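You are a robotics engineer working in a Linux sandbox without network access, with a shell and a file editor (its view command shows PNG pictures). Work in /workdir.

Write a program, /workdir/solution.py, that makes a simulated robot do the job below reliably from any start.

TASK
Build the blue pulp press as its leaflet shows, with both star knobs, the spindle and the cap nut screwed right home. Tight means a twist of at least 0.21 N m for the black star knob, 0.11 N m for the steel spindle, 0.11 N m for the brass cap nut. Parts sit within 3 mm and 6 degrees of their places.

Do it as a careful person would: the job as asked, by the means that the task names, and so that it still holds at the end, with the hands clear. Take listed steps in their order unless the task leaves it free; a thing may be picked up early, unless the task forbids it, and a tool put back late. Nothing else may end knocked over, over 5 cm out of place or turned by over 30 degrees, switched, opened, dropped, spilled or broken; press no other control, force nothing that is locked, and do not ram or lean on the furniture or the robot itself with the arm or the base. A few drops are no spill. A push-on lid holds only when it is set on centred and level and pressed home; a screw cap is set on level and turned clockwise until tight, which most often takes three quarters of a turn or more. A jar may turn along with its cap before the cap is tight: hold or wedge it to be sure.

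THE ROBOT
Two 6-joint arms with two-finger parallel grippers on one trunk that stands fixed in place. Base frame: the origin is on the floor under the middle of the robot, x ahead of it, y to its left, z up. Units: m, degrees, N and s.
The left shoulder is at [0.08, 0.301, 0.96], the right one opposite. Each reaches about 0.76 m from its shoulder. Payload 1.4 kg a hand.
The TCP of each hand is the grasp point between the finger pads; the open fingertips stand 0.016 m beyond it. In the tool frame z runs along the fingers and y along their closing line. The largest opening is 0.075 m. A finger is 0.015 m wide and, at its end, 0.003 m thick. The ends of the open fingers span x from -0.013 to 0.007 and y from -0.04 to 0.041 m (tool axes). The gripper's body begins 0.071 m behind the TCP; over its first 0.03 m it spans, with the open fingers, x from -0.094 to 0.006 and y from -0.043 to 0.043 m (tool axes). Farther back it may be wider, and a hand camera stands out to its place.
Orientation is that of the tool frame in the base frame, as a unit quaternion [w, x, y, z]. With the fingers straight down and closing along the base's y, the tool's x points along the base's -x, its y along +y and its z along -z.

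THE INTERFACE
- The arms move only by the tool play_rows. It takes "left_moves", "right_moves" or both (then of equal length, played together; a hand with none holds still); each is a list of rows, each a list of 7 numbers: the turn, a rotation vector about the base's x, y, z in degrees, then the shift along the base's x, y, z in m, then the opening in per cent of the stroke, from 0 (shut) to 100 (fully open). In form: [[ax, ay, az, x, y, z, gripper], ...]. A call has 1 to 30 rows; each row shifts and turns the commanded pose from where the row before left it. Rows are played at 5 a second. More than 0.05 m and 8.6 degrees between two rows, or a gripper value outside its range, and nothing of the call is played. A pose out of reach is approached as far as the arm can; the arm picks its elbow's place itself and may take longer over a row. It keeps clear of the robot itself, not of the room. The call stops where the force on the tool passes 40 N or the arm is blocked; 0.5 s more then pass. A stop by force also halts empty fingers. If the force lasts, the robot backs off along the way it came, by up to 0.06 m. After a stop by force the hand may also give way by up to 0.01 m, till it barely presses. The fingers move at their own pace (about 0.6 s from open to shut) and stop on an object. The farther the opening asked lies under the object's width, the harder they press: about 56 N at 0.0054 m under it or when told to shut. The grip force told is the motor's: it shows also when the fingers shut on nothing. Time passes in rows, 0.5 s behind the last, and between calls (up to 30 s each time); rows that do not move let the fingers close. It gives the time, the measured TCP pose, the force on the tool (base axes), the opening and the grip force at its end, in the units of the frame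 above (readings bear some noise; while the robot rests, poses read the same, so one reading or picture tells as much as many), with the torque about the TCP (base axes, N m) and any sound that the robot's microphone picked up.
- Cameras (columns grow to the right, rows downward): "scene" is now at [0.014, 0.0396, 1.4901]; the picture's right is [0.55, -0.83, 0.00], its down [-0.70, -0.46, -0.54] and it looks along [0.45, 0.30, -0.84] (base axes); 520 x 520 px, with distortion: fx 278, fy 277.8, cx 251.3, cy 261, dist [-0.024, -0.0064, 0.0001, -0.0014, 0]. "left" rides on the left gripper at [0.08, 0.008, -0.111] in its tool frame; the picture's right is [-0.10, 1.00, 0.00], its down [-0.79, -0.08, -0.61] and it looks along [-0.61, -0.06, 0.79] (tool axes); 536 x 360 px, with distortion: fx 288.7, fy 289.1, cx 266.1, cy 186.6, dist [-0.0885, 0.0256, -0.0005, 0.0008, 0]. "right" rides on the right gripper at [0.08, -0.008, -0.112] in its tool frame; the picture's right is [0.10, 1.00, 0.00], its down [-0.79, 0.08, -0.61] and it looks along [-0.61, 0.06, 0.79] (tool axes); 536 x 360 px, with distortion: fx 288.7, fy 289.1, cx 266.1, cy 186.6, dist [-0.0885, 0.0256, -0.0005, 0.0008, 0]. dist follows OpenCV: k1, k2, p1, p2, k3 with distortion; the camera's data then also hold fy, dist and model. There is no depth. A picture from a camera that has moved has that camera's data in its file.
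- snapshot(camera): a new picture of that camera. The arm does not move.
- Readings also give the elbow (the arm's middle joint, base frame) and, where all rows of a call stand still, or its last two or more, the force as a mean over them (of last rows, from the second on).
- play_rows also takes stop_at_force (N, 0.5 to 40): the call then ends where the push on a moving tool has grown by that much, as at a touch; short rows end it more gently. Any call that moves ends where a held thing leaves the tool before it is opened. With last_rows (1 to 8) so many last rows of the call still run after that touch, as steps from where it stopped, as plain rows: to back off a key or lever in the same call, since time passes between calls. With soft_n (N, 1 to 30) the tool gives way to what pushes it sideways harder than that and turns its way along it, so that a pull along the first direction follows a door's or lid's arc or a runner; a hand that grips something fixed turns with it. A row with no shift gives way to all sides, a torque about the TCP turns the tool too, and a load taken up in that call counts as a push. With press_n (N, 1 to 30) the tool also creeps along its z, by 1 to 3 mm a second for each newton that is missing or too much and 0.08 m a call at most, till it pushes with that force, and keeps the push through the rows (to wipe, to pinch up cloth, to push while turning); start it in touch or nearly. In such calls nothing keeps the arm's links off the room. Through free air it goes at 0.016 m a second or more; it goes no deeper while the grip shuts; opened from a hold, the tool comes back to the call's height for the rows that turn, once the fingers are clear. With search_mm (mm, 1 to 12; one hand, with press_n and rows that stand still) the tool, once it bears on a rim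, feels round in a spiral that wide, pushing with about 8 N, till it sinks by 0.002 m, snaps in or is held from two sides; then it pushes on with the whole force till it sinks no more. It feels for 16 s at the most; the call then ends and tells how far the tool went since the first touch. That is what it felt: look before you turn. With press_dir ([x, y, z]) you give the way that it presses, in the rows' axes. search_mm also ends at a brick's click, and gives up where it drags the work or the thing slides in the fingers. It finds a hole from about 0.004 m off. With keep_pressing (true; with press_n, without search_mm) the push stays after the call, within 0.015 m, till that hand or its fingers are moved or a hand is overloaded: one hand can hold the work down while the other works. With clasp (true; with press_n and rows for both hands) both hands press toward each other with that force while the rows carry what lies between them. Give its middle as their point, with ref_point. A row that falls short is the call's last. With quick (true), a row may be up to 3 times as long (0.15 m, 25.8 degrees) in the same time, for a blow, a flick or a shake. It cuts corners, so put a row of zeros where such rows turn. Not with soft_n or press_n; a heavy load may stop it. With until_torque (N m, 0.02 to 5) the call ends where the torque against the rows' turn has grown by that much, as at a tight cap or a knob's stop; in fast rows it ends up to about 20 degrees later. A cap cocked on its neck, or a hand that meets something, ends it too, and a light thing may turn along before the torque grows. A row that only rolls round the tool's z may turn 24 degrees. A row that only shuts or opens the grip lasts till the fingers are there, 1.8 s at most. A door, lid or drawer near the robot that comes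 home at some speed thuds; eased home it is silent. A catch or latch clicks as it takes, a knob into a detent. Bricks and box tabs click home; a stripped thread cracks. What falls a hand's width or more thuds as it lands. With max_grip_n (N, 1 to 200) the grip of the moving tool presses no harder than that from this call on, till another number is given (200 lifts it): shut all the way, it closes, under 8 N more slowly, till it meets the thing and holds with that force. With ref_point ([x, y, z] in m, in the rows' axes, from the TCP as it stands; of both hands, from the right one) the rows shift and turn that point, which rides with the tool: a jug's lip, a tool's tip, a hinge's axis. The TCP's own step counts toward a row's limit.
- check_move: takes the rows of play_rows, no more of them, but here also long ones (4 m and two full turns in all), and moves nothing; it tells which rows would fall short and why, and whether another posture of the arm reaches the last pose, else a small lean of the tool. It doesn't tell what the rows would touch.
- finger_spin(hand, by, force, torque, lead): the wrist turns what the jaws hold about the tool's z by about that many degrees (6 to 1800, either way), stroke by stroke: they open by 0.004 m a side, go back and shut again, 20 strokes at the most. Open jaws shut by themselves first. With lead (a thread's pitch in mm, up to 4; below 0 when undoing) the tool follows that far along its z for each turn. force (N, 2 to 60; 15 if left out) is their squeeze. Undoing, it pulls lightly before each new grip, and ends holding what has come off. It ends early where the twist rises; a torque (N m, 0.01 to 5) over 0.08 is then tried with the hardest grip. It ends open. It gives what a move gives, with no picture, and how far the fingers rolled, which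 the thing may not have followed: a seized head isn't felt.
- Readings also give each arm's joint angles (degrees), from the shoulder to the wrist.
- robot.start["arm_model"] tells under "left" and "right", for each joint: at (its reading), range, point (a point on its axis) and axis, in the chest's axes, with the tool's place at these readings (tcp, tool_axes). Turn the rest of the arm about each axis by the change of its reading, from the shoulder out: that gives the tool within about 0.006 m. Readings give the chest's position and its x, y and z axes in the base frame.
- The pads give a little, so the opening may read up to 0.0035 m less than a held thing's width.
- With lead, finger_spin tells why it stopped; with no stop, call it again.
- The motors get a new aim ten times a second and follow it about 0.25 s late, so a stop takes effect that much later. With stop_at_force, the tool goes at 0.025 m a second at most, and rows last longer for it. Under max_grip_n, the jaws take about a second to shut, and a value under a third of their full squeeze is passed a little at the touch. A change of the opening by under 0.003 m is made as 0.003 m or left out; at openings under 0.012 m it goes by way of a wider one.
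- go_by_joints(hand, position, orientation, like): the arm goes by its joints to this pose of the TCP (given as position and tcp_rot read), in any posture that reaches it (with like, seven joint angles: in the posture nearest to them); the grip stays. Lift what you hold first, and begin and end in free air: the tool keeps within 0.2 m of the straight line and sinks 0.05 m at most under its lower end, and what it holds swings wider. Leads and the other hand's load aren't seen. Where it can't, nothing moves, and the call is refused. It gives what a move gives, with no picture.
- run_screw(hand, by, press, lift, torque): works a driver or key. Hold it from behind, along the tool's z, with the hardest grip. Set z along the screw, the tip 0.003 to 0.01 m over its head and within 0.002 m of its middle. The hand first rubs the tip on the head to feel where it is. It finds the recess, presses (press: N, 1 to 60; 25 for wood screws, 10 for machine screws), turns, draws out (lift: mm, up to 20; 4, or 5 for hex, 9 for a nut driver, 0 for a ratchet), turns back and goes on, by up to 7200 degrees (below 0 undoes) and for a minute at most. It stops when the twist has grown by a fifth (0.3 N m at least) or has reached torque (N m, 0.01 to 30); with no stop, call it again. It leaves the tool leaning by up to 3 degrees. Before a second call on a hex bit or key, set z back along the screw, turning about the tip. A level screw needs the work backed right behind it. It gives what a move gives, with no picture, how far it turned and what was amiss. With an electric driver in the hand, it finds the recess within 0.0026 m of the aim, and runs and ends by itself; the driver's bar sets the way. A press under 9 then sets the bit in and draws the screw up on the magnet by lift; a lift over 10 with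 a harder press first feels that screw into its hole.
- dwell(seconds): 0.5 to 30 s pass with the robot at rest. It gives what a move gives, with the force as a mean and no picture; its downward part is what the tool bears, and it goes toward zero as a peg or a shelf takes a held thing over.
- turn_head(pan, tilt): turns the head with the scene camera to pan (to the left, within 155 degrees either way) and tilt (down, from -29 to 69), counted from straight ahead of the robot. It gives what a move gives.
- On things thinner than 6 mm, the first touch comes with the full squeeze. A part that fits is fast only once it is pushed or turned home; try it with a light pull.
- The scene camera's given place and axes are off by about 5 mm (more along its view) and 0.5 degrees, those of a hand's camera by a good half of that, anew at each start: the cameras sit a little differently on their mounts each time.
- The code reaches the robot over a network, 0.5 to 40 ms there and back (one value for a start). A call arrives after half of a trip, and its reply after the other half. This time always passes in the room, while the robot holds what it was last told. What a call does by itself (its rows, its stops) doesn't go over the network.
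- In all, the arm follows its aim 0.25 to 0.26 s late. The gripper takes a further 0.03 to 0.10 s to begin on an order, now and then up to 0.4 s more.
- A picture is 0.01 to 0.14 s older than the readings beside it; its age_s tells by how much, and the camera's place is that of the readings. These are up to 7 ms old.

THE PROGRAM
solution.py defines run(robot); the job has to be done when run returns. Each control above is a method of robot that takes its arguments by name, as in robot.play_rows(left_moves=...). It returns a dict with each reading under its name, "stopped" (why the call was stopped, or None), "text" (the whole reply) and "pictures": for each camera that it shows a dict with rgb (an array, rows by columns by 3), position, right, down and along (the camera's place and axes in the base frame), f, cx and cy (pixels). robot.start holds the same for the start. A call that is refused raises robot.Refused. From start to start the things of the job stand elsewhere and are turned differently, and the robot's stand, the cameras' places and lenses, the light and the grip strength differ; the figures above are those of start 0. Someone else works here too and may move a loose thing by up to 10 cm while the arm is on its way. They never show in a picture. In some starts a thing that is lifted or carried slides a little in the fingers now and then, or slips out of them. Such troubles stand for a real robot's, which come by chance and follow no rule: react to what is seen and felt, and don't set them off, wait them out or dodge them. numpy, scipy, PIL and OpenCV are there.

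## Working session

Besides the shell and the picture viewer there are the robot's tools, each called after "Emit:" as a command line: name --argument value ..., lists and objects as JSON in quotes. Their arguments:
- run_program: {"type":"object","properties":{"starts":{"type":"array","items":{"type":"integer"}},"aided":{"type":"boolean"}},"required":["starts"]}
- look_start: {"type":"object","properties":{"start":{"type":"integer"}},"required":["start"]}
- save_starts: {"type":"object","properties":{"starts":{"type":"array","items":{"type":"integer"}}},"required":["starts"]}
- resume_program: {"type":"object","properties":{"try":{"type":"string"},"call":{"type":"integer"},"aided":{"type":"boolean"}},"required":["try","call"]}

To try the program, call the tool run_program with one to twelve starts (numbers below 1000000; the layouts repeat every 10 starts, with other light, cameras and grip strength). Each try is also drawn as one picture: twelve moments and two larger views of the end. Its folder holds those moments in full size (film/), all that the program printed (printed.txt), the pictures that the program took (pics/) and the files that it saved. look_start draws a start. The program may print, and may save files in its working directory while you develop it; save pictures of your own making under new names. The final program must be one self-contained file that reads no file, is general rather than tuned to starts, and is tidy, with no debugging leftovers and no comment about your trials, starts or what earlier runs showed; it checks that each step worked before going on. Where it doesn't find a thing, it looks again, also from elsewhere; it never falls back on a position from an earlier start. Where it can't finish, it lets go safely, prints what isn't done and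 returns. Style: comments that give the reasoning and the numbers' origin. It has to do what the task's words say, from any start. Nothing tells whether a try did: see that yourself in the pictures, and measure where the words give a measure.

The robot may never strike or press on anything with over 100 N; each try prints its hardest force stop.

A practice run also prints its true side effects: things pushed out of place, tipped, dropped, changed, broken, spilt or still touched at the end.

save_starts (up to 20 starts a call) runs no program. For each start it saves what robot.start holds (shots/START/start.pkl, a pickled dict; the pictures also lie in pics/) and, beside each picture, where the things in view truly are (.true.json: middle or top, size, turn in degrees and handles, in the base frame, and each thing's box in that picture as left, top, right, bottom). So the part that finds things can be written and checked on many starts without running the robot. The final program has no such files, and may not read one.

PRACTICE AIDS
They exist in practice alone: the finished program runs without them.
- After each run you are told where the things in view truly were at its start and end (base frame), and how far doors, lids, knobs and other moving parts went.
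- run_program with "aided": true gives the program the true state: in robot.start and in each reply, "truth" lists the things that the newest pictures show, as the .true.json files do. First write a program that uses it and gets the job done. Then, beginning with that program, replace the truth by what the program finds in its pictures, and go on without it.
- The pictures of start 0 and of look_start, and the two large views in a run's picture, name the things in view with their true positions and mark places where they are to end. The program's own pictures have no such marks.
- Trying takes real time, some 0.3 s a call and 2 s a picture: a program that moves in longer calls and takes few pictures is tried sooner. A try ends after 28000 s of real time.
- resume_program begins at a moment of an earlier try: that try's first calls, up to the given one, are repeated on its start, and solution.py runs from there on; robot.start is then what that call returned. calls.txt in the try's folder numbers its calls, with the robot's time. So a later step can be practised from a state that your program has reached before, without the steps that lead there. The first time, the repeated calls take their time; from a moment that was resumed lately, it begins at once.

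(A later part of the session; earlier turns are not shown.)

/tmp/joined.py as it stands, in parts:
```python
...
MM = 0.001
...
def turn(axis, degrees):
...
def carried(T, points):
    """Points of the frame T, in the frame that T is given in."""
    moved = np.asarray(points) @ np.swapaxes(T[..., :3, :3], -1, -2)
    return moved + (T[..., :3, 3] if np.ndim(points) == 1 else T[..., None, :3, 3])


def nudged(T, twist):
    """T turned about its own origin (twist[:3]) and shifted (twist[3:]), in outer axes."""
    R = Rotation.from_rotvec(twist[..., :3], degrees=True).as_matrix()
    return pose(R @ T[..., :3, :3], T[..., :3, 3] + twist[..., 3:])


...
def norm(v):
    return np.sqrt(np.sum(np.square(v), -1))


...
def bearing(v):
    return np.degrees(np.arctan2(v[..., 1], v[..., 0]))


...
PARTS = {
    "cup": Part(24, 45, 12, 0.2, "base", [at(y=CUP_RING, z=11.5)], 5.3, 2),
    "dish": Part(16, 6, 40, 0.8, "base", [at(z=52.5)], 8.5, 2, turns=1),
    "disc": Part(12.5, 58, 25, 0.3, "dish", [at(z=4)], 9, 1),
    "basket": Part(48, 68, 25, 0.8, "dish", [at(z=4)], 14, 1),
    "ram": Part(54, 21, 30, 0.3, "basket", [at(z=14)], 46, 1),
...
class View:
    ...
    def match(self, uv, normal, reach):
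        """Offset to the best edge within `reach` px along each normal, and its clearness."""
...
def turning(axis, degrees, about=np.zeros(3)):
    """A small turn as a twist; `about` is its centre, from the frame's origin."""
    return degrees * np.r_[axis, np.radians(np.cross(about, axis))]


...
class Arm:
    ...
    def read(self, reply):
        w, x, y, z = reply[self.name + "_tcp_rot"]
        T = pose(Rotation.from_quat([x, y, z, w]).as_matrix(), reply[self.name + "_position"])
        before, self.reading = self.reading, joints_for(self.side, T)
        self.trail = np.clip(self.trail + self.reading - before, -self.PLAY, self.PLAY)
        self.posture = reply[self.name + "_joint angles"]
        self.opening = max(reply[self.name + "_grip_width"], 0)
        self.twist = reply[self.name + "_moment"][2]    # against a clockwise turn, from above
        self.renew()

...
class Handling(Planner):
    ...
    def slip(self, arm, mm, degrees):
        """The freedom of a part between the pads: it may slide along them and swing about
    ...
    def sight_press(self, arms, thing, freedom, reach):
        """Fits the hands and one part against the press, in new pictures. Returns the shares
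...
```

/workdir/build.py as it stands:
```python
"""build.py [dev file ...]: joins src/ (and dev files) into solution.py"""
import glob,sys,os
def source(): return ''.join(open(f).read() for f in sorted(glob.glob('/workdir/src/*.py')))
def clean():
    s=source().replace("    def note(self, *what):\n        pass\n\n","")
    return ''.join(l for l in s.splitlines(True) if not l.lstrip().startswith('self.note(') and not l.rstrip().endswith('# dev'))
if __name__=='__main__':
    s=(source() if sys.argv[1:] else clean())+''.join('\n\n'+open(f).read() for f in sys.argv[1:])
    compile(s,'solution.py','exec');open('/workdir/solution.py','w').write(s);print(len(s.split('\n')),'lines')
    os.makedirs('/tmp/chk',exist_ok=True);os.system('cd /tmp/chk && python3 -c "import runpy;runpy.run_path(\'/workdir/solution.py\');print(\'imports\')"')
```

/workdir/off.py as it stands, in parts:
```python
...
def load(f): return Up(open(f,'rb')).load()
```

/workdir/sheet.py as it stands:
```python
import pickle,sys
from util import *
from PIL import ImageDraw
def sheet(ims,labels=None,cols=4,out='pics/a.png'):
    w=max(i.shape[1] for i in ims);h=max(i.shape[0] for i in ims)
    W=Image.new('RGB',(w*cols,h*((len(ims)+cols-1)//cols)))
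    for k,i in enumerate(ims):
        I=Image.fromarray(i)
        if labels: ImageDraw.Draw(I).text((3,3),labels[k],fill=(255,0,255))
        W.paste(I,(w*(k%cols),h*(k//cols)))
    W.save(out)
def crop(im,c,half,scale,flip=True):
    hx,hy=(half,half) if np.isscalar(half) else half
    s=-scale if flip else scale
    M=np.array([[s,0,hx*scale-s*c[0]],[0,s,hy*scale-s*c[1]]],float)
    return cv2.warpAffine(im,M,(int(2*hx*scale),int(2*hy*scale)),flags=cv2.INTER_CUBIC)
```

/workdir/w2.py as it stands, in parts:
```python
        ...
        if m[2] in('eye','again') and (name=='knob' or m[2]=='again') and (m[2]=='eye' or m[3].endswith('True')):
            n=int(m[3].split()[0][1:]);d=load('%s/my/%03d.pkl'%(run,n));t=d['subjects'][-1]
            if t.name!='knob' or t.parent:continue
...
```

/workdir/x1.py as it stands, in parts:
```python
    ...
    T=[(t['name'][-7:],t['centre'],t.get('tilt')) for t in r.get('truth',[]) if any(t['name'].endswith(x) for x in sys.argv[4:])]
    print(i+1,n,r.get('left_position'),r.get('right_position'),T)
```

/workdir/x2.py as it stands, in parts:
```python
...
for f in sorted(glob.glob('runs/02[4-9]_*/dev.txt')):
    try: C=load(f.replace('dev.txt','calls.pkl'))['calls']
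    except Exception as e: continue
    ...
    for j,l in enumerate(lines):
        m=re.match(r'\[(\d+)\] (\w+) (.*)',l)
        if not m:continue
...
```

```bash
cd /workdir && cat off.py; cat > x3.py <<'E'
from off import *
import re,glob
rows=[]
for f in sorted(glob.glob('runs/02[689]_*/dev.txt')):
    try: C=load(f.replace('dev.txt','calls.pkl'))['calls']
    except Exception as e: continue
    name=None;seq=[]
    for l in open(f):
        m=re.match(r'\[(\d+)\] (\w+) (.*)',l)
        if not m:continue
        c,k,rest=int(m[1]),m[2],m[3]
        if k=='plan':
            if seq and name==sys.argv[1]:print(f[5:-8],tilt,' '.join(seq))
            name=rest.split()[0];tilt=int(rest.split()[3]);seq=[];side=rest.split()[2]
        if k in('hold','sight') and 'inhand' in rest and name==sys.argv[1] and c<=len(C):
            r=C[c-1][2]
            T=[t for t in r.get('truth',[]) if t['name'].endswith(name)]
            if not T: continue
            for cc in range(c-1,0,-1):
                if 'left_position' in C[cc][2]:break
            p=C[cc][2][('left','right')[int(side)]+'_position']
            t=min(T,key=lambda t:norm(np.array(t['centre'])-p))
            seq.append('%s%+.0f/%d'%(k[0],float(rest.split()[-1])-tilt,t.get('tilt',0)))
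    if seq and name==sys.argv[1]:print(f[5:-8],tilt,' '.join(seq))
E
python3 x3.py nut | cut -c1-220; echo; python3 x3.py knob | cut -c1-200
```

```text
"""offline helpers: from off import *"""
import sys,types,pickle,json,glob,time,os
import build
_m=types.ModuleType('solution');sys.modules['solution']=_m
open('/tmp/joined.py','w').write(build.source())
exec(compile(build.source(),'/tmp/joined.py','exec'),_m.__dict__)
globals().update({k:v for k,v in _m.__dict__.items() if not k.startswith('__')})
from sheet import sheet,crop
np.set_printoptions(suppress=True,precision=2,linewidth=170)
class Still:
    def __init__(s,n): s.start=pickle.load(open(f'/workdir/shots/{n}/start.pkl','rb'))
    def snapshot(s,camera): return s.start
def true_things(T):
    out=[]
    for t in T:
        n=t['name'].split()[-1]
        if n not in SHAPES: continue
        c=np.array(t['centre']);Y=turn('z',t.get('yaw',0)+0.)
        if n=='spindle' and t.get('tilt',0)>30: P=shift(*c)@Y@turn('y',-t['tilt'])@at(z=-43)
        else:
            z=t['foot_top_z'][0] if 'foot_top_z' in t else c[2]-SHAPES[n].centre[2]
            P=shift(c[0],c[1],z)@Y@at(y={'base':29.5,'dish':14}.get(n,0))
        out.append(Thing(n,SHAPES[n],P))
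    return out
def shot_truth(n):
    th={}
    for c in ['scene','left','right']:
        for t in json.load(open(f'/workdir/shots/{n}/pics/000_{c}.true.json'))['things']: th[(t['name'],tuple(t['centre']))]=t
    return list(th.values())
def overlay(v,subjects,things,sc=2,gamma=0.75,box=None):
    im=cv2.resize((255*(v.rgb/255.)**gamma).astype(np.uint8),None,fx=sc,fy=sc,interpolation=cv2.INTER_CUBIC)
    for t in subjects:
        P,uv,n,sh=v.edges(t,things)
        if not len(P):continue
        d,w=v.match(uv,n,2)
        for p,ok in zip(uv,(abs(d)<1)&(w>0.1)):
            x,y=((p+.5)*sc-.5).round().astype(int);im[y:y+2,x:x+2]=(0,255,0) if ok else (255,0,0)
    if box is not None:
        c=((v.project(box[0])+.5)*sc).astype(int);h=int(box[1]*sc);im=cv2.getRectSubPix(im,(2*h,2*h),(float(c[0]),float(c[1])))
    return im
import builtins;builtins.SOL=_m.__dict__
def _ss(s,d): s.__dict__.update(d);s.slope=slopes(s.rgb)
View.__setstate__=_ss
class Up(pickle.Unpickler):
    def persistent_load(s,k): return SHAPES[k[1:]] if k[0]=='S' else TRUNK if k=='T' else None
def load(f): return Up(open(f,'rb')).load()
026_start80 35 h-2/1 h-4/2 s-3/2 s-3/3 s-3/3 s-3/3
026_start81 25 h-1/0 h-2/1 s-4/1 s-4/4
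026_start83 30 h+0/0 h-4/0 s-3/0 s-4/3
026_start84 40 h-4/1
026_start84 40 h-2/1 h-4/3 s-1/3 s-1/1
026_start85 35 h-4/0 h-5/5 s-4/5 s-4/3
026_start86 40 h-4/1
026_start86 25 h-2/0 h-3/1 s-3/1 s-2/2
026_start87 45 h-1/0 h-2/2 s-1/2 s-0/1 s+1/0 s+1/0
028_start130 30 h-4/1 h-4/3 s-5/3 s-3/3 s-2/3
028_start131 25 h-3/0 h-3/2 s-2/2 s-2/2 s-1/2
028_start132 40 h-2/1 h-3/2 s-5/2 s-4/3
028_start133 30 h-2/1 h-3/3 s-4/3 s-4/3
028_start134 40 h-2/0 h-4/2 s-2/2 s+0/1
028_start135 35 h-2/1 h-4/3 s-3/2 s-3/2 s-3/2 s-4/2 s-4/2 s-4/2
028_start137 40 h-2/0 h-3/3 s-3/3 s-3/3 s-3/3 s-3/3
028_start138 35 h-3/0 h-4/3 s-5/3 s-4/4 s-3/4
028_start139 35 h-3/1 h-3/3 s-3/3 s-2/3 s-2/3
029_start140 35 h-2/1 h-3/1 s-3/1 s-3/3 s-3/2 s-3/2 s-5/1 h-7/1 s-7/1 s-7/1 s-8/1 s-8/1 s-10/1 s-10/1 h-10/1 s-10/1 s-10/1 s-10/2 s-11/1 s-10/6 s-10/6 h-10/5 s-10/5 s-10/5 h-10/5
029_start140 30 h-3/1 h-4/2 s-3/2 s-3/2 s-3/2
029_start141 25 h-1/0
029_start141 45 h+0/131 h+0/131 s+0/131 h-0/131 s+1/131 h+2/131 s+2/131 h+2/131 s+1/130 h+6/130 s+6/118 s+6/117 s+6/119 h+6/118 s+6/119 s+7/122 s+6/120 s+6/119 s+5/118 s+3/120 h+3/120 s+4/116 h+4/115 s+4/125 s+8/129 s+9/
029_start141 25 h-1/132 h-1/133 s-2/133 h-2/133 s-2/134 s-3/134 s-3/135 h-3/135 s-3/134 h-3/134 s-3/134 h-5/134 h-4/134 s-5/134 h-5/134 s-4/134 h-6/134 s-6/134 h-5/134 s-4/134 h-4/134 s-4/135 s-3/135 h-3/135 s-3/135 s-2/
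029_start141 40 h-12/132 h-11/144 s-11/144 s-10/143 h-10/142 s-10/138 s-10/134 s-11/136 h-12/137
029_start141 25 h+4/179 h+4/176 s+3/176 s+3/176 s+3/179 s+4/179 s+5/178 s+6/179 s+7/178 h+8/179 s+10/173 s+12/170 s+13/169 s+14/169 s+14/173 s+13/174 s+15/170 h+15/169 s+16/173 s+15/174 s+16/177 s+17/178 s+16/177 s+19/17
029_start141 45 h-1/179 h-1/178 s-1/178 s-2/178 s-1/177 s-0/176 s+1/177 s+1/178 s-0/178 h+1/176 s+2/176 s+2/175 s+3/173
029_start141 -95 h-3/90
029_start141 -40 h+2/90
029_start142 45 h-2/0 h-4/2 s-4/2 s-5/3
029_start143 35 h-1/1 h-1/2 s-0/2 s-0/1
029_start144 45 h-2/1 h-4/3 s-1/3 s-1/1 s-1/1 h-3/1 s-1/1 s-0/1 s-0/1
029_start145 35 h-2/0 h-4/2 s-5/2 s-4/4 s-4/4 s-4/4
029_start146 50 h-2/0 h-3/3 s-2/3 s-0/2 s-0/2 s-0/2 s-1/2 s-4/5 h-5/6 s-6/5 s-8/6 s-8/25 h-8/25 s-8/24
029_start147 45 h-3/0 h-4/3 s-3/3 s-2/1 s-1/1 s-2/1
029_start148 40 h-4/0 h-5/4 s-4/4 h-5/3
029_start148 40 h-3/1 h-4/4 s-3/4 s-4/3
029_start149 35 h-2/1 h-3/2 s-3/2 s-3/2 s-3/2 s-3/2 s-3/2 s-4/2 s-4/2

026_start80 25 h+2/0 h+3/3 s+2/3 s+2/3 s+2/3 s+2/3
026_start80 35 h-2/1 h-4/2 s+1/2 s+1/2 s+1/2
026_start81 40 h+1/1
026_start81 230 h-359/180
026_start81 85 h+0/89
026_start81 70 h-0/90 h-0/1 s-1/0 s-3/1 s-2/1 s-2/1
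026_start81 30 h+3/1 h+2/3 s+2/3 s+2/2 s+2/2
026_start82 50 h+1/1 h+4/1 s+4/1 s+1/4 s+1/4
026_start82 25 h+3/0 h+3/4 s+3/4 s+3/3 s+2/3
026_start83 45 h+0/0 h+1/1 s+1/1 s+1/2
026_start83 30 h-4/0 h+2/4 s+2/4 s+2/2 s+2/2
026_start84 45 h+1/1 h+1/2 s+1/2 s+1/2 s+1/3
026_start84 35 h+0/1 h+0/1 s+0/1 s+0/2 s+0/2 s+0/2
026_start85 45 h+1/0 h+1/1 s+1/0 s+1/1 s+1/1
026_start85 30 h+2/0 h+2/2 s+2/2 s+2/3 s+2/3
026_start86 45 h+1/0 h+1/1 s+1/1 s+1/2
026_start86 40 h+2/0 h+2/1 s+2/1 s+2/1 s+2/1
026_start87 50 h+0/0 h+0/1 s+0/1 s+0/0 s+0/0
026_start87 35 h+1/0 h+2/1 s+2/1 s+2/2 s+3/2 s+3/2
028_start130 10 h+4/0 h+5/4 s+5/4 s+5/6 s+5/6
028_start130 30 h+3/1 h+3/3 s+2/3 s+2/3 s+2/2 s+2/2
028_start131 -40 h+1/0 h+1/1 s+1/1 s+3/2
028_start131 30 h+3/0 h+3/3 s+2/3 s+2/2 s+2/3
028_start132 50 h+1/1 h+1/1 s+1/1 s+0/1 s+0/1
028_start132 30 h+2/0 h+2/2 s+2/2 s+2/3 s+2/3
028_start133 40 h+0/1 h+0/1 s+0/1 s+0/2 s+0/2
028_start133 25 h-3/0 h-2/3 s-2/3 s-2/2 s-2/2 s-2/2
028_start134 40 h+1/0 h+1/1 s+1/1 s+1/2 s+1/2
028_start134 30 h-4/0 h+0/2 s+1/2 s+1/3 s+1/3 s+1/3
028_start135 40 h+1/1 h+1/2 s+1/2 s+1/2 s+1/2
028_start135 25 h+2/1 h+2/2 s+2/2 s+2/1 s+2/1 s+3/3 h+2/4 s+3/3 s+3/4 s+3/4 s+3/4 s+3/3 s+2/3
028_start136 20 h-2/0
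028_start136 -25 h-1/0 h-2/1 s-4/1 s-4/3 s-4/2 s-4/2 s-4/3 s-4/3 s-4/3 h-3/3 s-3/3 s-3/4 s-3/4 s-2/4 s-2/1 s-1/1 h-2/1 s-1/1 s-0/1 h-1/0 s-1/2 s-0/1 h-2/2 s-2/2 s-2/3 s-2/2
028_start136 500 h-359/90
028_start136 -55 h-2/90 h-3/178 s-3/179 s-3/176 s-3/176
028_start137 50 h-0/0 h-0/1 s-0/1 s-0/2 s-0/1
028_start137 30 h-3/1 h-3/3 s-2/3 s-2/2
028_start138 35 h+2/1 h+2/2 s+2/2 s+2/3 s+2/3
028_start138 25 h+2/0 h+3/2 s+3/2 s+2/3 s+3/3
028_start139 40 h+2/0 h+2/2 s+1/1 s+1/2 s+1/2
028_start139 50 h-0/1
028_start139 20 h+4/0 h+4/3 s+4/3 s+4/4
029_start140 25 h+3/0 h+3/3 s+2/3 s+3/1 s+3/1
029_start140 35 h+0/0 h+1/1 s+1/1 s+1/3 s+1/3 s+1/3
029_start141 40 h+1/1 h+0/2 s+0/2 s+0/2 s+0/2 s+0/2
029_start141 30 h-3/0 h-4/3 s-3/3 s-3/2 s-3/3
029_start142 50 h+1/1 h+1/1 s+1/1 s+1/2 s+1/2
029_start142 40 h+1/0 h+1/2 s+1/2 s+1/2
029_start143 45 h+0/0 h+1/1 s+1/1 s+1/2 s+1/2
029_start143 30 h+1/1 h+2/1 s+2/1 s+2/4 s+2/4
029_start144 45 h+2/1 h+2/1 s+2/1 s+1/2 s+1/2 s+1/2 h+2/3 s+2/3 s+2/2 s+2/2 s+2/2 s+2/2
029_start144 35 h+1/1 h+1/2 s+1/2 s+2/2 s+1/2 s+2/2 s+2/2 s+2/2
029_start145 40 h+1/0 h+1/1 s+1/1 s+2/2 s+2/2
029_start145 30 h-3/0 h-4/2 s-4/2 s-4/1 s-4/1 s-4/1
029_start146 45 h+0/0 h+0/2 s+1/1 s+1/1 s+1/1 s+1/1 s+1/1 h+1/1 s+1/1 s+2/2 s+2/2
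029_start146 40 h+1/0 h+2/1 s+2/1 s+2/2
029_start147 50 h+0/0 h+0/0 s+0/0 s+0/1
029_start147 35 h+1/0 h+1/2 s+1/2 s+1/2 s+1/2 s+1/2
029_start148 45 h+1/1 h+1/1 s+1/1 s+2/1 s+2/1 s+2/1
029_start148 230 h-358/180
029_start148 65 h-0/90 h-1/0 s-1/0 s-1/1 s-1/1
029_start149 40 h+2/0 h+2/2 s+2/2 s+2/2 s+1/2
029_start149 50 h+0/0 h+0/1 s+0/1 s+0/2
```

```bash
cd /workdir && cat src/40_vision.py | sed -n 60,175p
```

```text
        offsets = np.arange(-reach, reach + 0.01, 0.5)
        a, b = self.contrast(uv[:, None] + offsets[:, None] * normal[:, None], normal[:, None])
        peak = np.zeros(a.shape, bool)
        peak[:, 1:-1] = (a[:, 1:-1] > a[:, :-2]) & (a[:, 1:-1] >= a[:, 2:])
        merit = (peak & (a > 1.5 * b)) * np.minimum(a, CLEAR_EDGE)
        merit = merit * np.exp(-2 * (offsets / reach) ** 2)
        i, j = np.arange(len(uv)), merit.argmax(1).clip(1, len(offsets) - 2)
        before, top, after = a[i, j - 1], a[i, j], a[i, j + 1]
        summit = 0.25 * (before - after) / np.minimum(before - 2 * top + after, -1e-9)
        found = merit[i, j] > 0
        return (np.where(found, offsets[j] + summit, 0),
                found * np.clip((top - FAINT_EDGE) / (CLEAR_EDGE - FAINT_EDGE), 0, 1))


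# Slopes as a share of the local brightness for each px: the cameras' grain stays under the
# first figure, and the outline of a white part on the white table reaches about half the second.
FAINT_EDGE, CLEAR_EDGE = 0.02, 0.09


def slopes(rgb):
    smooth = cv2.GaussianBlur(rgb.astype(np.float32), (0, 0), 0.7)
    level = cv2.GaussianBlur(smooth.mean(2), (0, 0), 3)[..., None] + 30
    return [cv2.Scharr(smooth, -1, *d) / (32 * level) for d in ((1, 0), (0, 1))]


def sampled(image, uv):
    """An image's values at a table of pixels."""
    return cv2.remap(image, uv.astype(np.float32), None, cv2.INTER_LINEAR)


def in_sight(P, eye, things, balls):
    clear = (passing(P, eye, balls[:, :3]) > balls[:, 3]).all(1)
    for thing in things:
        clear[clear] = ~thing.hides(P[clear], eye)
    return clear


def spread(turns=(0, 0, 0), shifts=(0, 0, 0)):
    """How far a frame may be off: one column of twist for each unit of its prior."""
    return np.diag(np.r_[np.broadcast_to(turns, 3), np.broadcast_to(shifts, 3) * MM])


def fit(views, subjects, things, freedom, reaches=(8, 8, 5, 5, 3, 3, 2, 2)):
    """Moves the frames in `freedom` till the subjects' edges lie on those of the pictures.

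    `things` may hide them. Returns the share of each subject's edges that was found, the
    length of edge in view (in samples), and each frame's remaining covariance.
    """
    ends = np.cumsum([A.shape[1] for A in freedom.values()])
    blocks = {frame: slice(end - A.shape[1], end)
              for (frame, A), end in zip(freedom.items(), ends)}
    state = np.zeros(ends[-1])
    for reach in reaches:
        rows, offsets, weights = [np.zeros((0, len(state)))], [[]], [[]]
        found, in_view = dict.fromkeys(subjects, 0), dict.fromkeys(subjects, 1e-9)
        for view, thing in itertools.product(views, subjects):
            P, uv, normal, share = view.edges(thing, things)
            if len(P) == 0:
                continue
            offset, clear = view.match(uv, normal, reach)
            found[thing] += share @ ((np.abs(offset) < 1) * np.minimum(4 * clear, 1))
            in_view[thing] += share.sum()
            pull = np.stack([((view.project(P + 1e-5 * e) - uv) * normal).sum(1) / 1e-5
                             for e in np.eye(3)], 1)
            J = np.zeros((len(P), len(state)))
            for sign, chain in ((1, thing.chain()), (-1, view.camera.chain())):
                for frame in (f for f in chain if f in freedom):
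                    lever = np.radians(np.cross(P - frame.T[:3, 3], pull))
                    J[:, blocks[frame]] += sign * np.c_[lever, pull] @ freedom[frame]
            rows.append(J), offsets.append(offset), weights.append(share * clear)
        J, offset, weight = map(np.concatenate, (rows, offsets, weights))
        step = np.zeros(len(state))
        for _ in range(4):
            w = weight / (1 + ((offset - J @ step) / (reach / 4)) ** 2)
            information = J.T @ (J * w[:, None]) + np.eye(len(state))
            step = np.linalg.solve(information, J.T @ (w * offset) - state)
        state += step
        changes = {f: inverse(f.T) @ nudged(f.T, A @ step[blocks[f]]) for f, A in freedom.items()}
        for frame, change in changes.items():
            frame.local = squared(frame.local @ change)
    doubt = np.linalg.inv(information)
    return ({t: found[t] / in_view[t] for t in subjects}, in_view,
            {f: A @ doubt[blocks[f], blocks[f]] @ A.T for f, A in freedom.items()})


def hunt(views, subjects, things, frame, twists):
    """Gives `frame` the one of many small twists that lays most edges on the pictures'. The
    largest has to gain 8 clear samples, so that grain alone moves nothing."""
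    motions = nudged(frame.T, twists) @ inverse(frame.T)
    size = norm(twists / np.diag(spread(1, 1))) ** 2
    merit = -4 * CLEAR_EDGE * size / size.max()
    for view in views:
        riding = frame in view.camera.chain()
        for thing in subjects:
            P, _, normal, share = view.edges(thing, things)
            every = max(1, len(P) // 120)
            if len(P):
                uv = view.project(carried(inverse(motions) if riding else motions, P[::every]))
                a, b = view.contrast(uv, normal[None, ::every])
                merit += every * np.clip(a - b, 0, CLEAR_EDGE / 2) @ share[::every]
    frame.T = nudged(frame.T, twists[merit.argmax()])


def twist_grid(*directions):
    """All sums of multiples: each direction is (twist, how many times either way)."""
    counts = grid(*[np.arange(-n, n + 1) for _, n in directions])
    return sum(np.outer(c, twist) for c, (twist, _) in zip(counts, directions))


def turning(axis, degrees, about=np.zeros(3)):
    """A small turn as a twist; `about` is its centre, from the frame's origin."""
    return degrees * np.r_[axis, np.radians(np.cross(about, axis))]


def sliding(axis, mm):
    return np.r_[0, 0, 0, np.asarray(axis) * mm * MM]
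```

```bash
cd /workdir && cat > x4.py <<'E'
from off import *
import re,glob
name=sys.argv[1]
res={k:[] for k in ('run','fixed')}
for f in sorted(glob.glob('runs/02[689]_*/dev.txt')):
    if '141' in f and name=='nut':continue
    C=load(f.replace('dev.txt','calls.pkl'))['calls']
    cur=None;n=0
    for l in open(f):
        m=re.match(r'\[(\d+)\] (\w+) (.*)',l)
        if not m:continue
        c,k,rest=int(m[1]),m[2],m[3]
        if k=='plan':cur=rest.split()[0];tilt=int(rest.split()[3]);n=0
        if k=='depth':n=9
        if k=='sight' and 'inhand' in rest and cur==name and 0<tilt<60:
            n+=1
            if n!=2:continue
            d=load(f.replace('dev.txt','my/%03d.pkl'%int(rest.split()[0][1:])))
            if len(d['views'])<2:continue
            th=d['subjects'][-1];things=d['things'];base=[t for t in things if t.name=='base'][0]
            allt={}
            for cc in range(c):
                for t in C[cc][2].get('truth',[]):allt[t['name'] if not t['name'].endswith(('knob','pillar')) else (t['name'],round(t['centre'][0],2),round(t['centre'][1],2))]=t
            tr=[t for t in d['truth'] if t['name'].endswith(name)]
            host=[t for t in allt.values() if t['name'].endswith('spindle' if name=='nut' else 'yoke')][0]
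            hb=[t for t in things if t.name==('spindle' if name=='nut' else 'yoke')][0]
            hand=th.parent
            H=turn('z',bearing(hand.T[:3,2]))[:3,:3]
            def err():
                b=carried(th.T,th.shape.centre)-carried(hb.T,hb.shape.centre)
                e=[H.T@(b-(np.array(t['centre'])-host['centre']))*1e3 for t in tr]
                return min(e,key=norm)
            if not tr:continue
            e0=err()
            now=np.degrees(np.arctan2(-th.local[0,2],-th.local[2,2]))
            p=carried(th.T,[0,0,PARTS[name].pinch*MM*0.6])
            th.T=nudged(th.T,turning(hand.T[:3,1],1,p-th.T[:3,3])*1.0*0)
            for _ in range(2):
                now=np.degrees(np.arctan2(-th.local[0,2],-th.local[2,2]))
                T0=th.T;th.T=nudged(T0,turning(hand.T[:3,1],1,p-th.T[:3,3]))
                s=np.degrees(np.arctan2(-th.local[0,2],-th.local[2,2]))-now
                th.T=nudged(T0,turning(hand.T[:3,1],(tilt-now)/s,p-T0[:3,3]))
            class A:pass
            arms=[]
            for v in d['views']:
                a=A();a.hand=v.camera.parent;a.held=th if a.hand is hand else None;a.believe=lambda:None;a.v=v;arms.append(a)
            J=Handling.__new__(Handling);J.things=things;J.base=base;J.look=lambda a:a.v;J.note=lambda *a:None
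            F=J.slip(arms[0],1.5,0.1)
            sh=J.sight_press(arms,th,F,0)
            e1=err()
            res['run'].append(e0);res['fixed'].append(e1)
            print(f[5:-8],tilt,e0.round(1),e1.round(1),rest.split()[2],round(sh[1],2))
for k,v in res.items():print(k,np.mean(v,0),np.std(v,0))
E
python3 x4.py nut; python3 x4.py knob | tail -2
```

```text
026_start80 35 [-0.3 -0.4  1.2] [-0.4 -0.5  1. ] 0.72 0.68
026_start81 25 [ 0.9 -0.8  0.7] [ 1.3 -0.9  0. ] 0.71 0.54
026_start83 30 [ 0.5 -0.3  1. ] [ 0.8 -0.4  0.5] 0.72 0.61
026_start84 40 [1.3 0.2 0.6] [1.4 0.3 0.8] 0.65 0.63
026_start85 35 [ 0.2 -0.1  0.4] [ 0.4 -0.   0.7] 0.64 0.55
026_start86 25 [0.6 1.  0.7] [0.7 1.  0.6] 0.62 0.66
026_start87 45 [1.6 0.5 0.9] [1.6 0.7 0.9] 0.66 0.62
028_start130 30 [ 0.1 -0.7  1.7] [ 0.1 -0.8  1.6] 0.62 0.61
028_start131 25 [-0.4  0.1  1. ] [-0.2  0.2  0.7] 0.61 0.6
028_start132 40 [ 1.2 -0.4  1.3] [ 0.1 -0.1  0.8] 0.68 0.67
028_start133 30 [ 0.1 -0.7  0.1] [ 0.1 -0.8 -0.3] 0.62 0.55
028_start134 40 [0.1 0.6 1.3] [0.  0.6 1.2] 0.61 0.61
028_start135 35 [-0.1 -0.3  1.8] [-0.  -0.3  1.7] 0.59 0.57
028_start137 40 [-0.9  1.1  0.4] [-0.9  1.3  0.2] 0.74 0.74
028_start138 35 [ 0.2 -1.1 -0.3] [ 0.1 -1.2 -0.4] 0.61 0.52
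028_start139 35 [0.3 0.3 1.2] [0.3 0.3 1.4] 0.64 0.6
029_start140 35 [0.4 0.8 1.7] [0.3 0.8 1.6] 0.66 0.65
029_start140 30 [0.3 0.7 0.9] [0.6 0.7 0.9] 0.70 0.64
029_start142 45 [-0.3 -1.6  0.5] [-0.4 -2.1  0.6] 0.67 0.68
029_start143 35 [-0.7 -0.2  1. ] [ 1.  -0.1  0.8] 0.61 0.58
029_start144 45 [ 2.2 -0.3  0.8] [ 2.  -0.4  0.7] 0.69 0.7
029_start145 35 [1.6 1.1 1.2] [1.4 0.9 1.4] 0.61 0.59
029_start146 50 [0.5 0.4 0.1] [ 0.7  0.4 -0.1] 0.70 0.71
029_start147 45 [-0.2  0.   2.4] [ 0.1 -0.2  2.3] 0.55 0.52
029_start148 40 [-0.8 -0.5  0.1] [-0.7 -0.6 -0.3] 0.65 0.59
029_start149 35 [3.1 0.4 0.2] [2.4 0.4 0.4] 0.56 0.51
run [ 0.44 -0.    0.88] [0.91 0.68 0.61]
fixed [ 0.5  -0.03  0.76] [0.8  0.77 0.65]
run [-0.44 -0.68  0.39] [0.71 0.88 0.43]
fixed [-0.33 -0.69  0.57] [0.71 0.88 0.44]
```

```bash
cd /workdir && python3 -c "
import cv2,numpy as np
a=[cv2.imread('runs/029_start140/my/%s.jpg'%n) for n in ('143_1','144_1','138_1','144_0')]
cv2.imwrite('/tmp/a.png',np.vstack([np.hstack(a[:2]),np.hstack(a[2:])]))"; sed -n 60,149p src/30_kinematics.py
```

```text
    lift = np.arctan2(a, b) - np.arctan2(FOREARM * np.sin(bend),
                                         UPPER_ARM + FOREARM * np.cos(bend))
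    yaw = np.arccos(np.clip(-side * (z * across).sum(-1), -1, 1))
    x0 = (swing @ turn("y", np.degrees(pitch)))[..., :3, 0]
    roll = -side * np.arctan2((np.cross(x0, x) * z).sum(-1), (x0 * x).sum(-1))
    lift, bend, pitch, yaw, roll = np.degrees([lift, bend, pitch, yaw, roll])
    return np.stack([-side * bearing(wrist), lift, bend + CROOK,
                     pitch - lift - bend - CROOK, yaw, roll], -1)


def attainable(q):
    """The nearest angles that the robot is sure to accept as an aim."""
    return np.clip(q, np.maximum(LOWEST + 0.5, [-180, -180, CROOK + 6, -180, -180, -180]),
                   HIGHEST - 0.5)


def leeway(q):
    """Degrees to the nearest joint limit. An elbow within 10 degrees of straight counts as
    one, for there the robot's own solution strays, and so does a wrist near gimbal lock."""
    low = np.maximum(LOWEST, [-180, -180, CROOK + 10, -180, 15, -180])
    high = np.minimum(HIGHEST, [180, 180, 180, 180, 165, 180])
    return np.minimum(q - low, high - q).min(-1)


# The hand in its tool frame, in mm, measured in pictures. A finger is a wedge; its sections
# are (z, back edge's x, thickness), and its front face lies at x = 7.
FINGER = [(16, -6, 3), (-12, -30, 7.5), (-54, -67, 25), (-70, -80, 25)]
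# The left hand's finger outlines as its camera sees them, y counted from each pad's face.
FINGER_OUTLINES = {
    -1: [(-38, -1.1, -22.4), (-5.6, 0.6, 13.9), (5.7, 0, 16.3), (7.1, -2.2, 15.7),
         (7.1, -7.1, -11.6), (6.9, -24.8, -53.4), (7, -24.7, -61)],
    1: [(-29.8, 1, -13.6), (-5.9, 0.2, 14.9), (5.5, 0.6, 17.1), (6.8, 2.9, 16.5),
        (7.2, 7.6, -11.7), (6.5, 24, -49.2), (4.7, 25.3, -66)]}


def hand_shape(opening):
    """Fingers and rail, for what they hide."""
    solids = [Prism(-90, -66, box(-94, 8, -50, 50), seen="")]
    for sign in (-1, 1):
        for pair in zip(FINGER, FINGER[1:]):
            solids.append(Hull([(x, sign * y, z) for z, back, thick in pair
                                for x in (back - 1, 8) for y in (0, thick + 1)],
                               shift(y=sign * opening / 2)))
    return Shape(*solids)


def finger_outlines(side, opening):
    return Shape(*[Outline(np.array(line) * [1, side, 1], shift(y=sign * side * opening / 2))
                   for sign, line in FINGER_OUTLINES.items()])


def finger_balls(opening):
    balls = []
    for z in (14, 7, -1, -11, -23, -37, -51, -63):
        back, thick = (np.interp(-z, [-f[0] for f in FINGER], [f[i] for f in FINGER])
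                       for i in (1, 2))
        r = max(thick / 2, 2)
        for x in np.linspace(back + r, 7 - r, 3 if z > 5 else 4):
            balls += [(x, sign * (opening / MM / 2 + r), z, r) for sign in (-1, 1)]
    return np.array(balls) * MM


def body_balls(side):
    """Balls (x, y, z, radius) that cover the arm short of its fingers, link by link."""
    hand = [(x, y, -80, 13) for x in (-4, -24, -44, -64, -84) for y in (-34, -12, 12, 34)]
    hand += [(-44, 0, -105, 30), (-44, 0, -135, 30), (-82, 0, -97, 16),
             (87, 8 * side, -120, 19), (62, 6 * side, -123, 8), (45, 4 * side, -124, 8),
             (28, 3 * side, -125, 8), (10, 0, -125, 10)]
    upper = [(0, 0, z, 48) for z in (150, 205, 264)]
    fore = [(-58 * (1 - z / 252), 0, z, r) for z, r in (
        (0, 42), (45, 42), (90, 42), (130, 42), (165, 42), (198, 48), (226, 51), (252, 51))]
    pitch = [(0, 0, 74, 43), (-55, 0, 74, 45), (-45, 0, 30, 36)]
    return [np.array(b) * MM for b in (upper, fore, pitch, hand)]


def arm_balls(side, q, extra=np.zeros((0, 4))):
    """The arm as balls in the base frame, with `extra` ones that ride on the tool."""
    frames = links(side, q)
    upper, fore, pitch, hand = body_balls(side)
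    groups = [(frames[1], upper), (frames[2], fore), (frames[3], pitch),
              (frames[5] @ TOOL, np.r_[hand, extra])]
    return (np.concatenate([carried(T, b[:, :3]) for T, b in groups], -2),
            np.concatenate([b[:, 3] for _, b in groups]))


# The robot's own trunk: the beam, the housings of both shoulders and the post of its head.
TRUNK = Thing("trunk", Shape(
    Prism(700, 905, box(-70, 155, -430, 430), seen=""),
    *[Tube(900, 1010, 55, at=at(60, y), seen="") for y in (-300, 300)],
    Tube(900, 1450, 45, at=at(-30), seen="")), np.eye(4))
```

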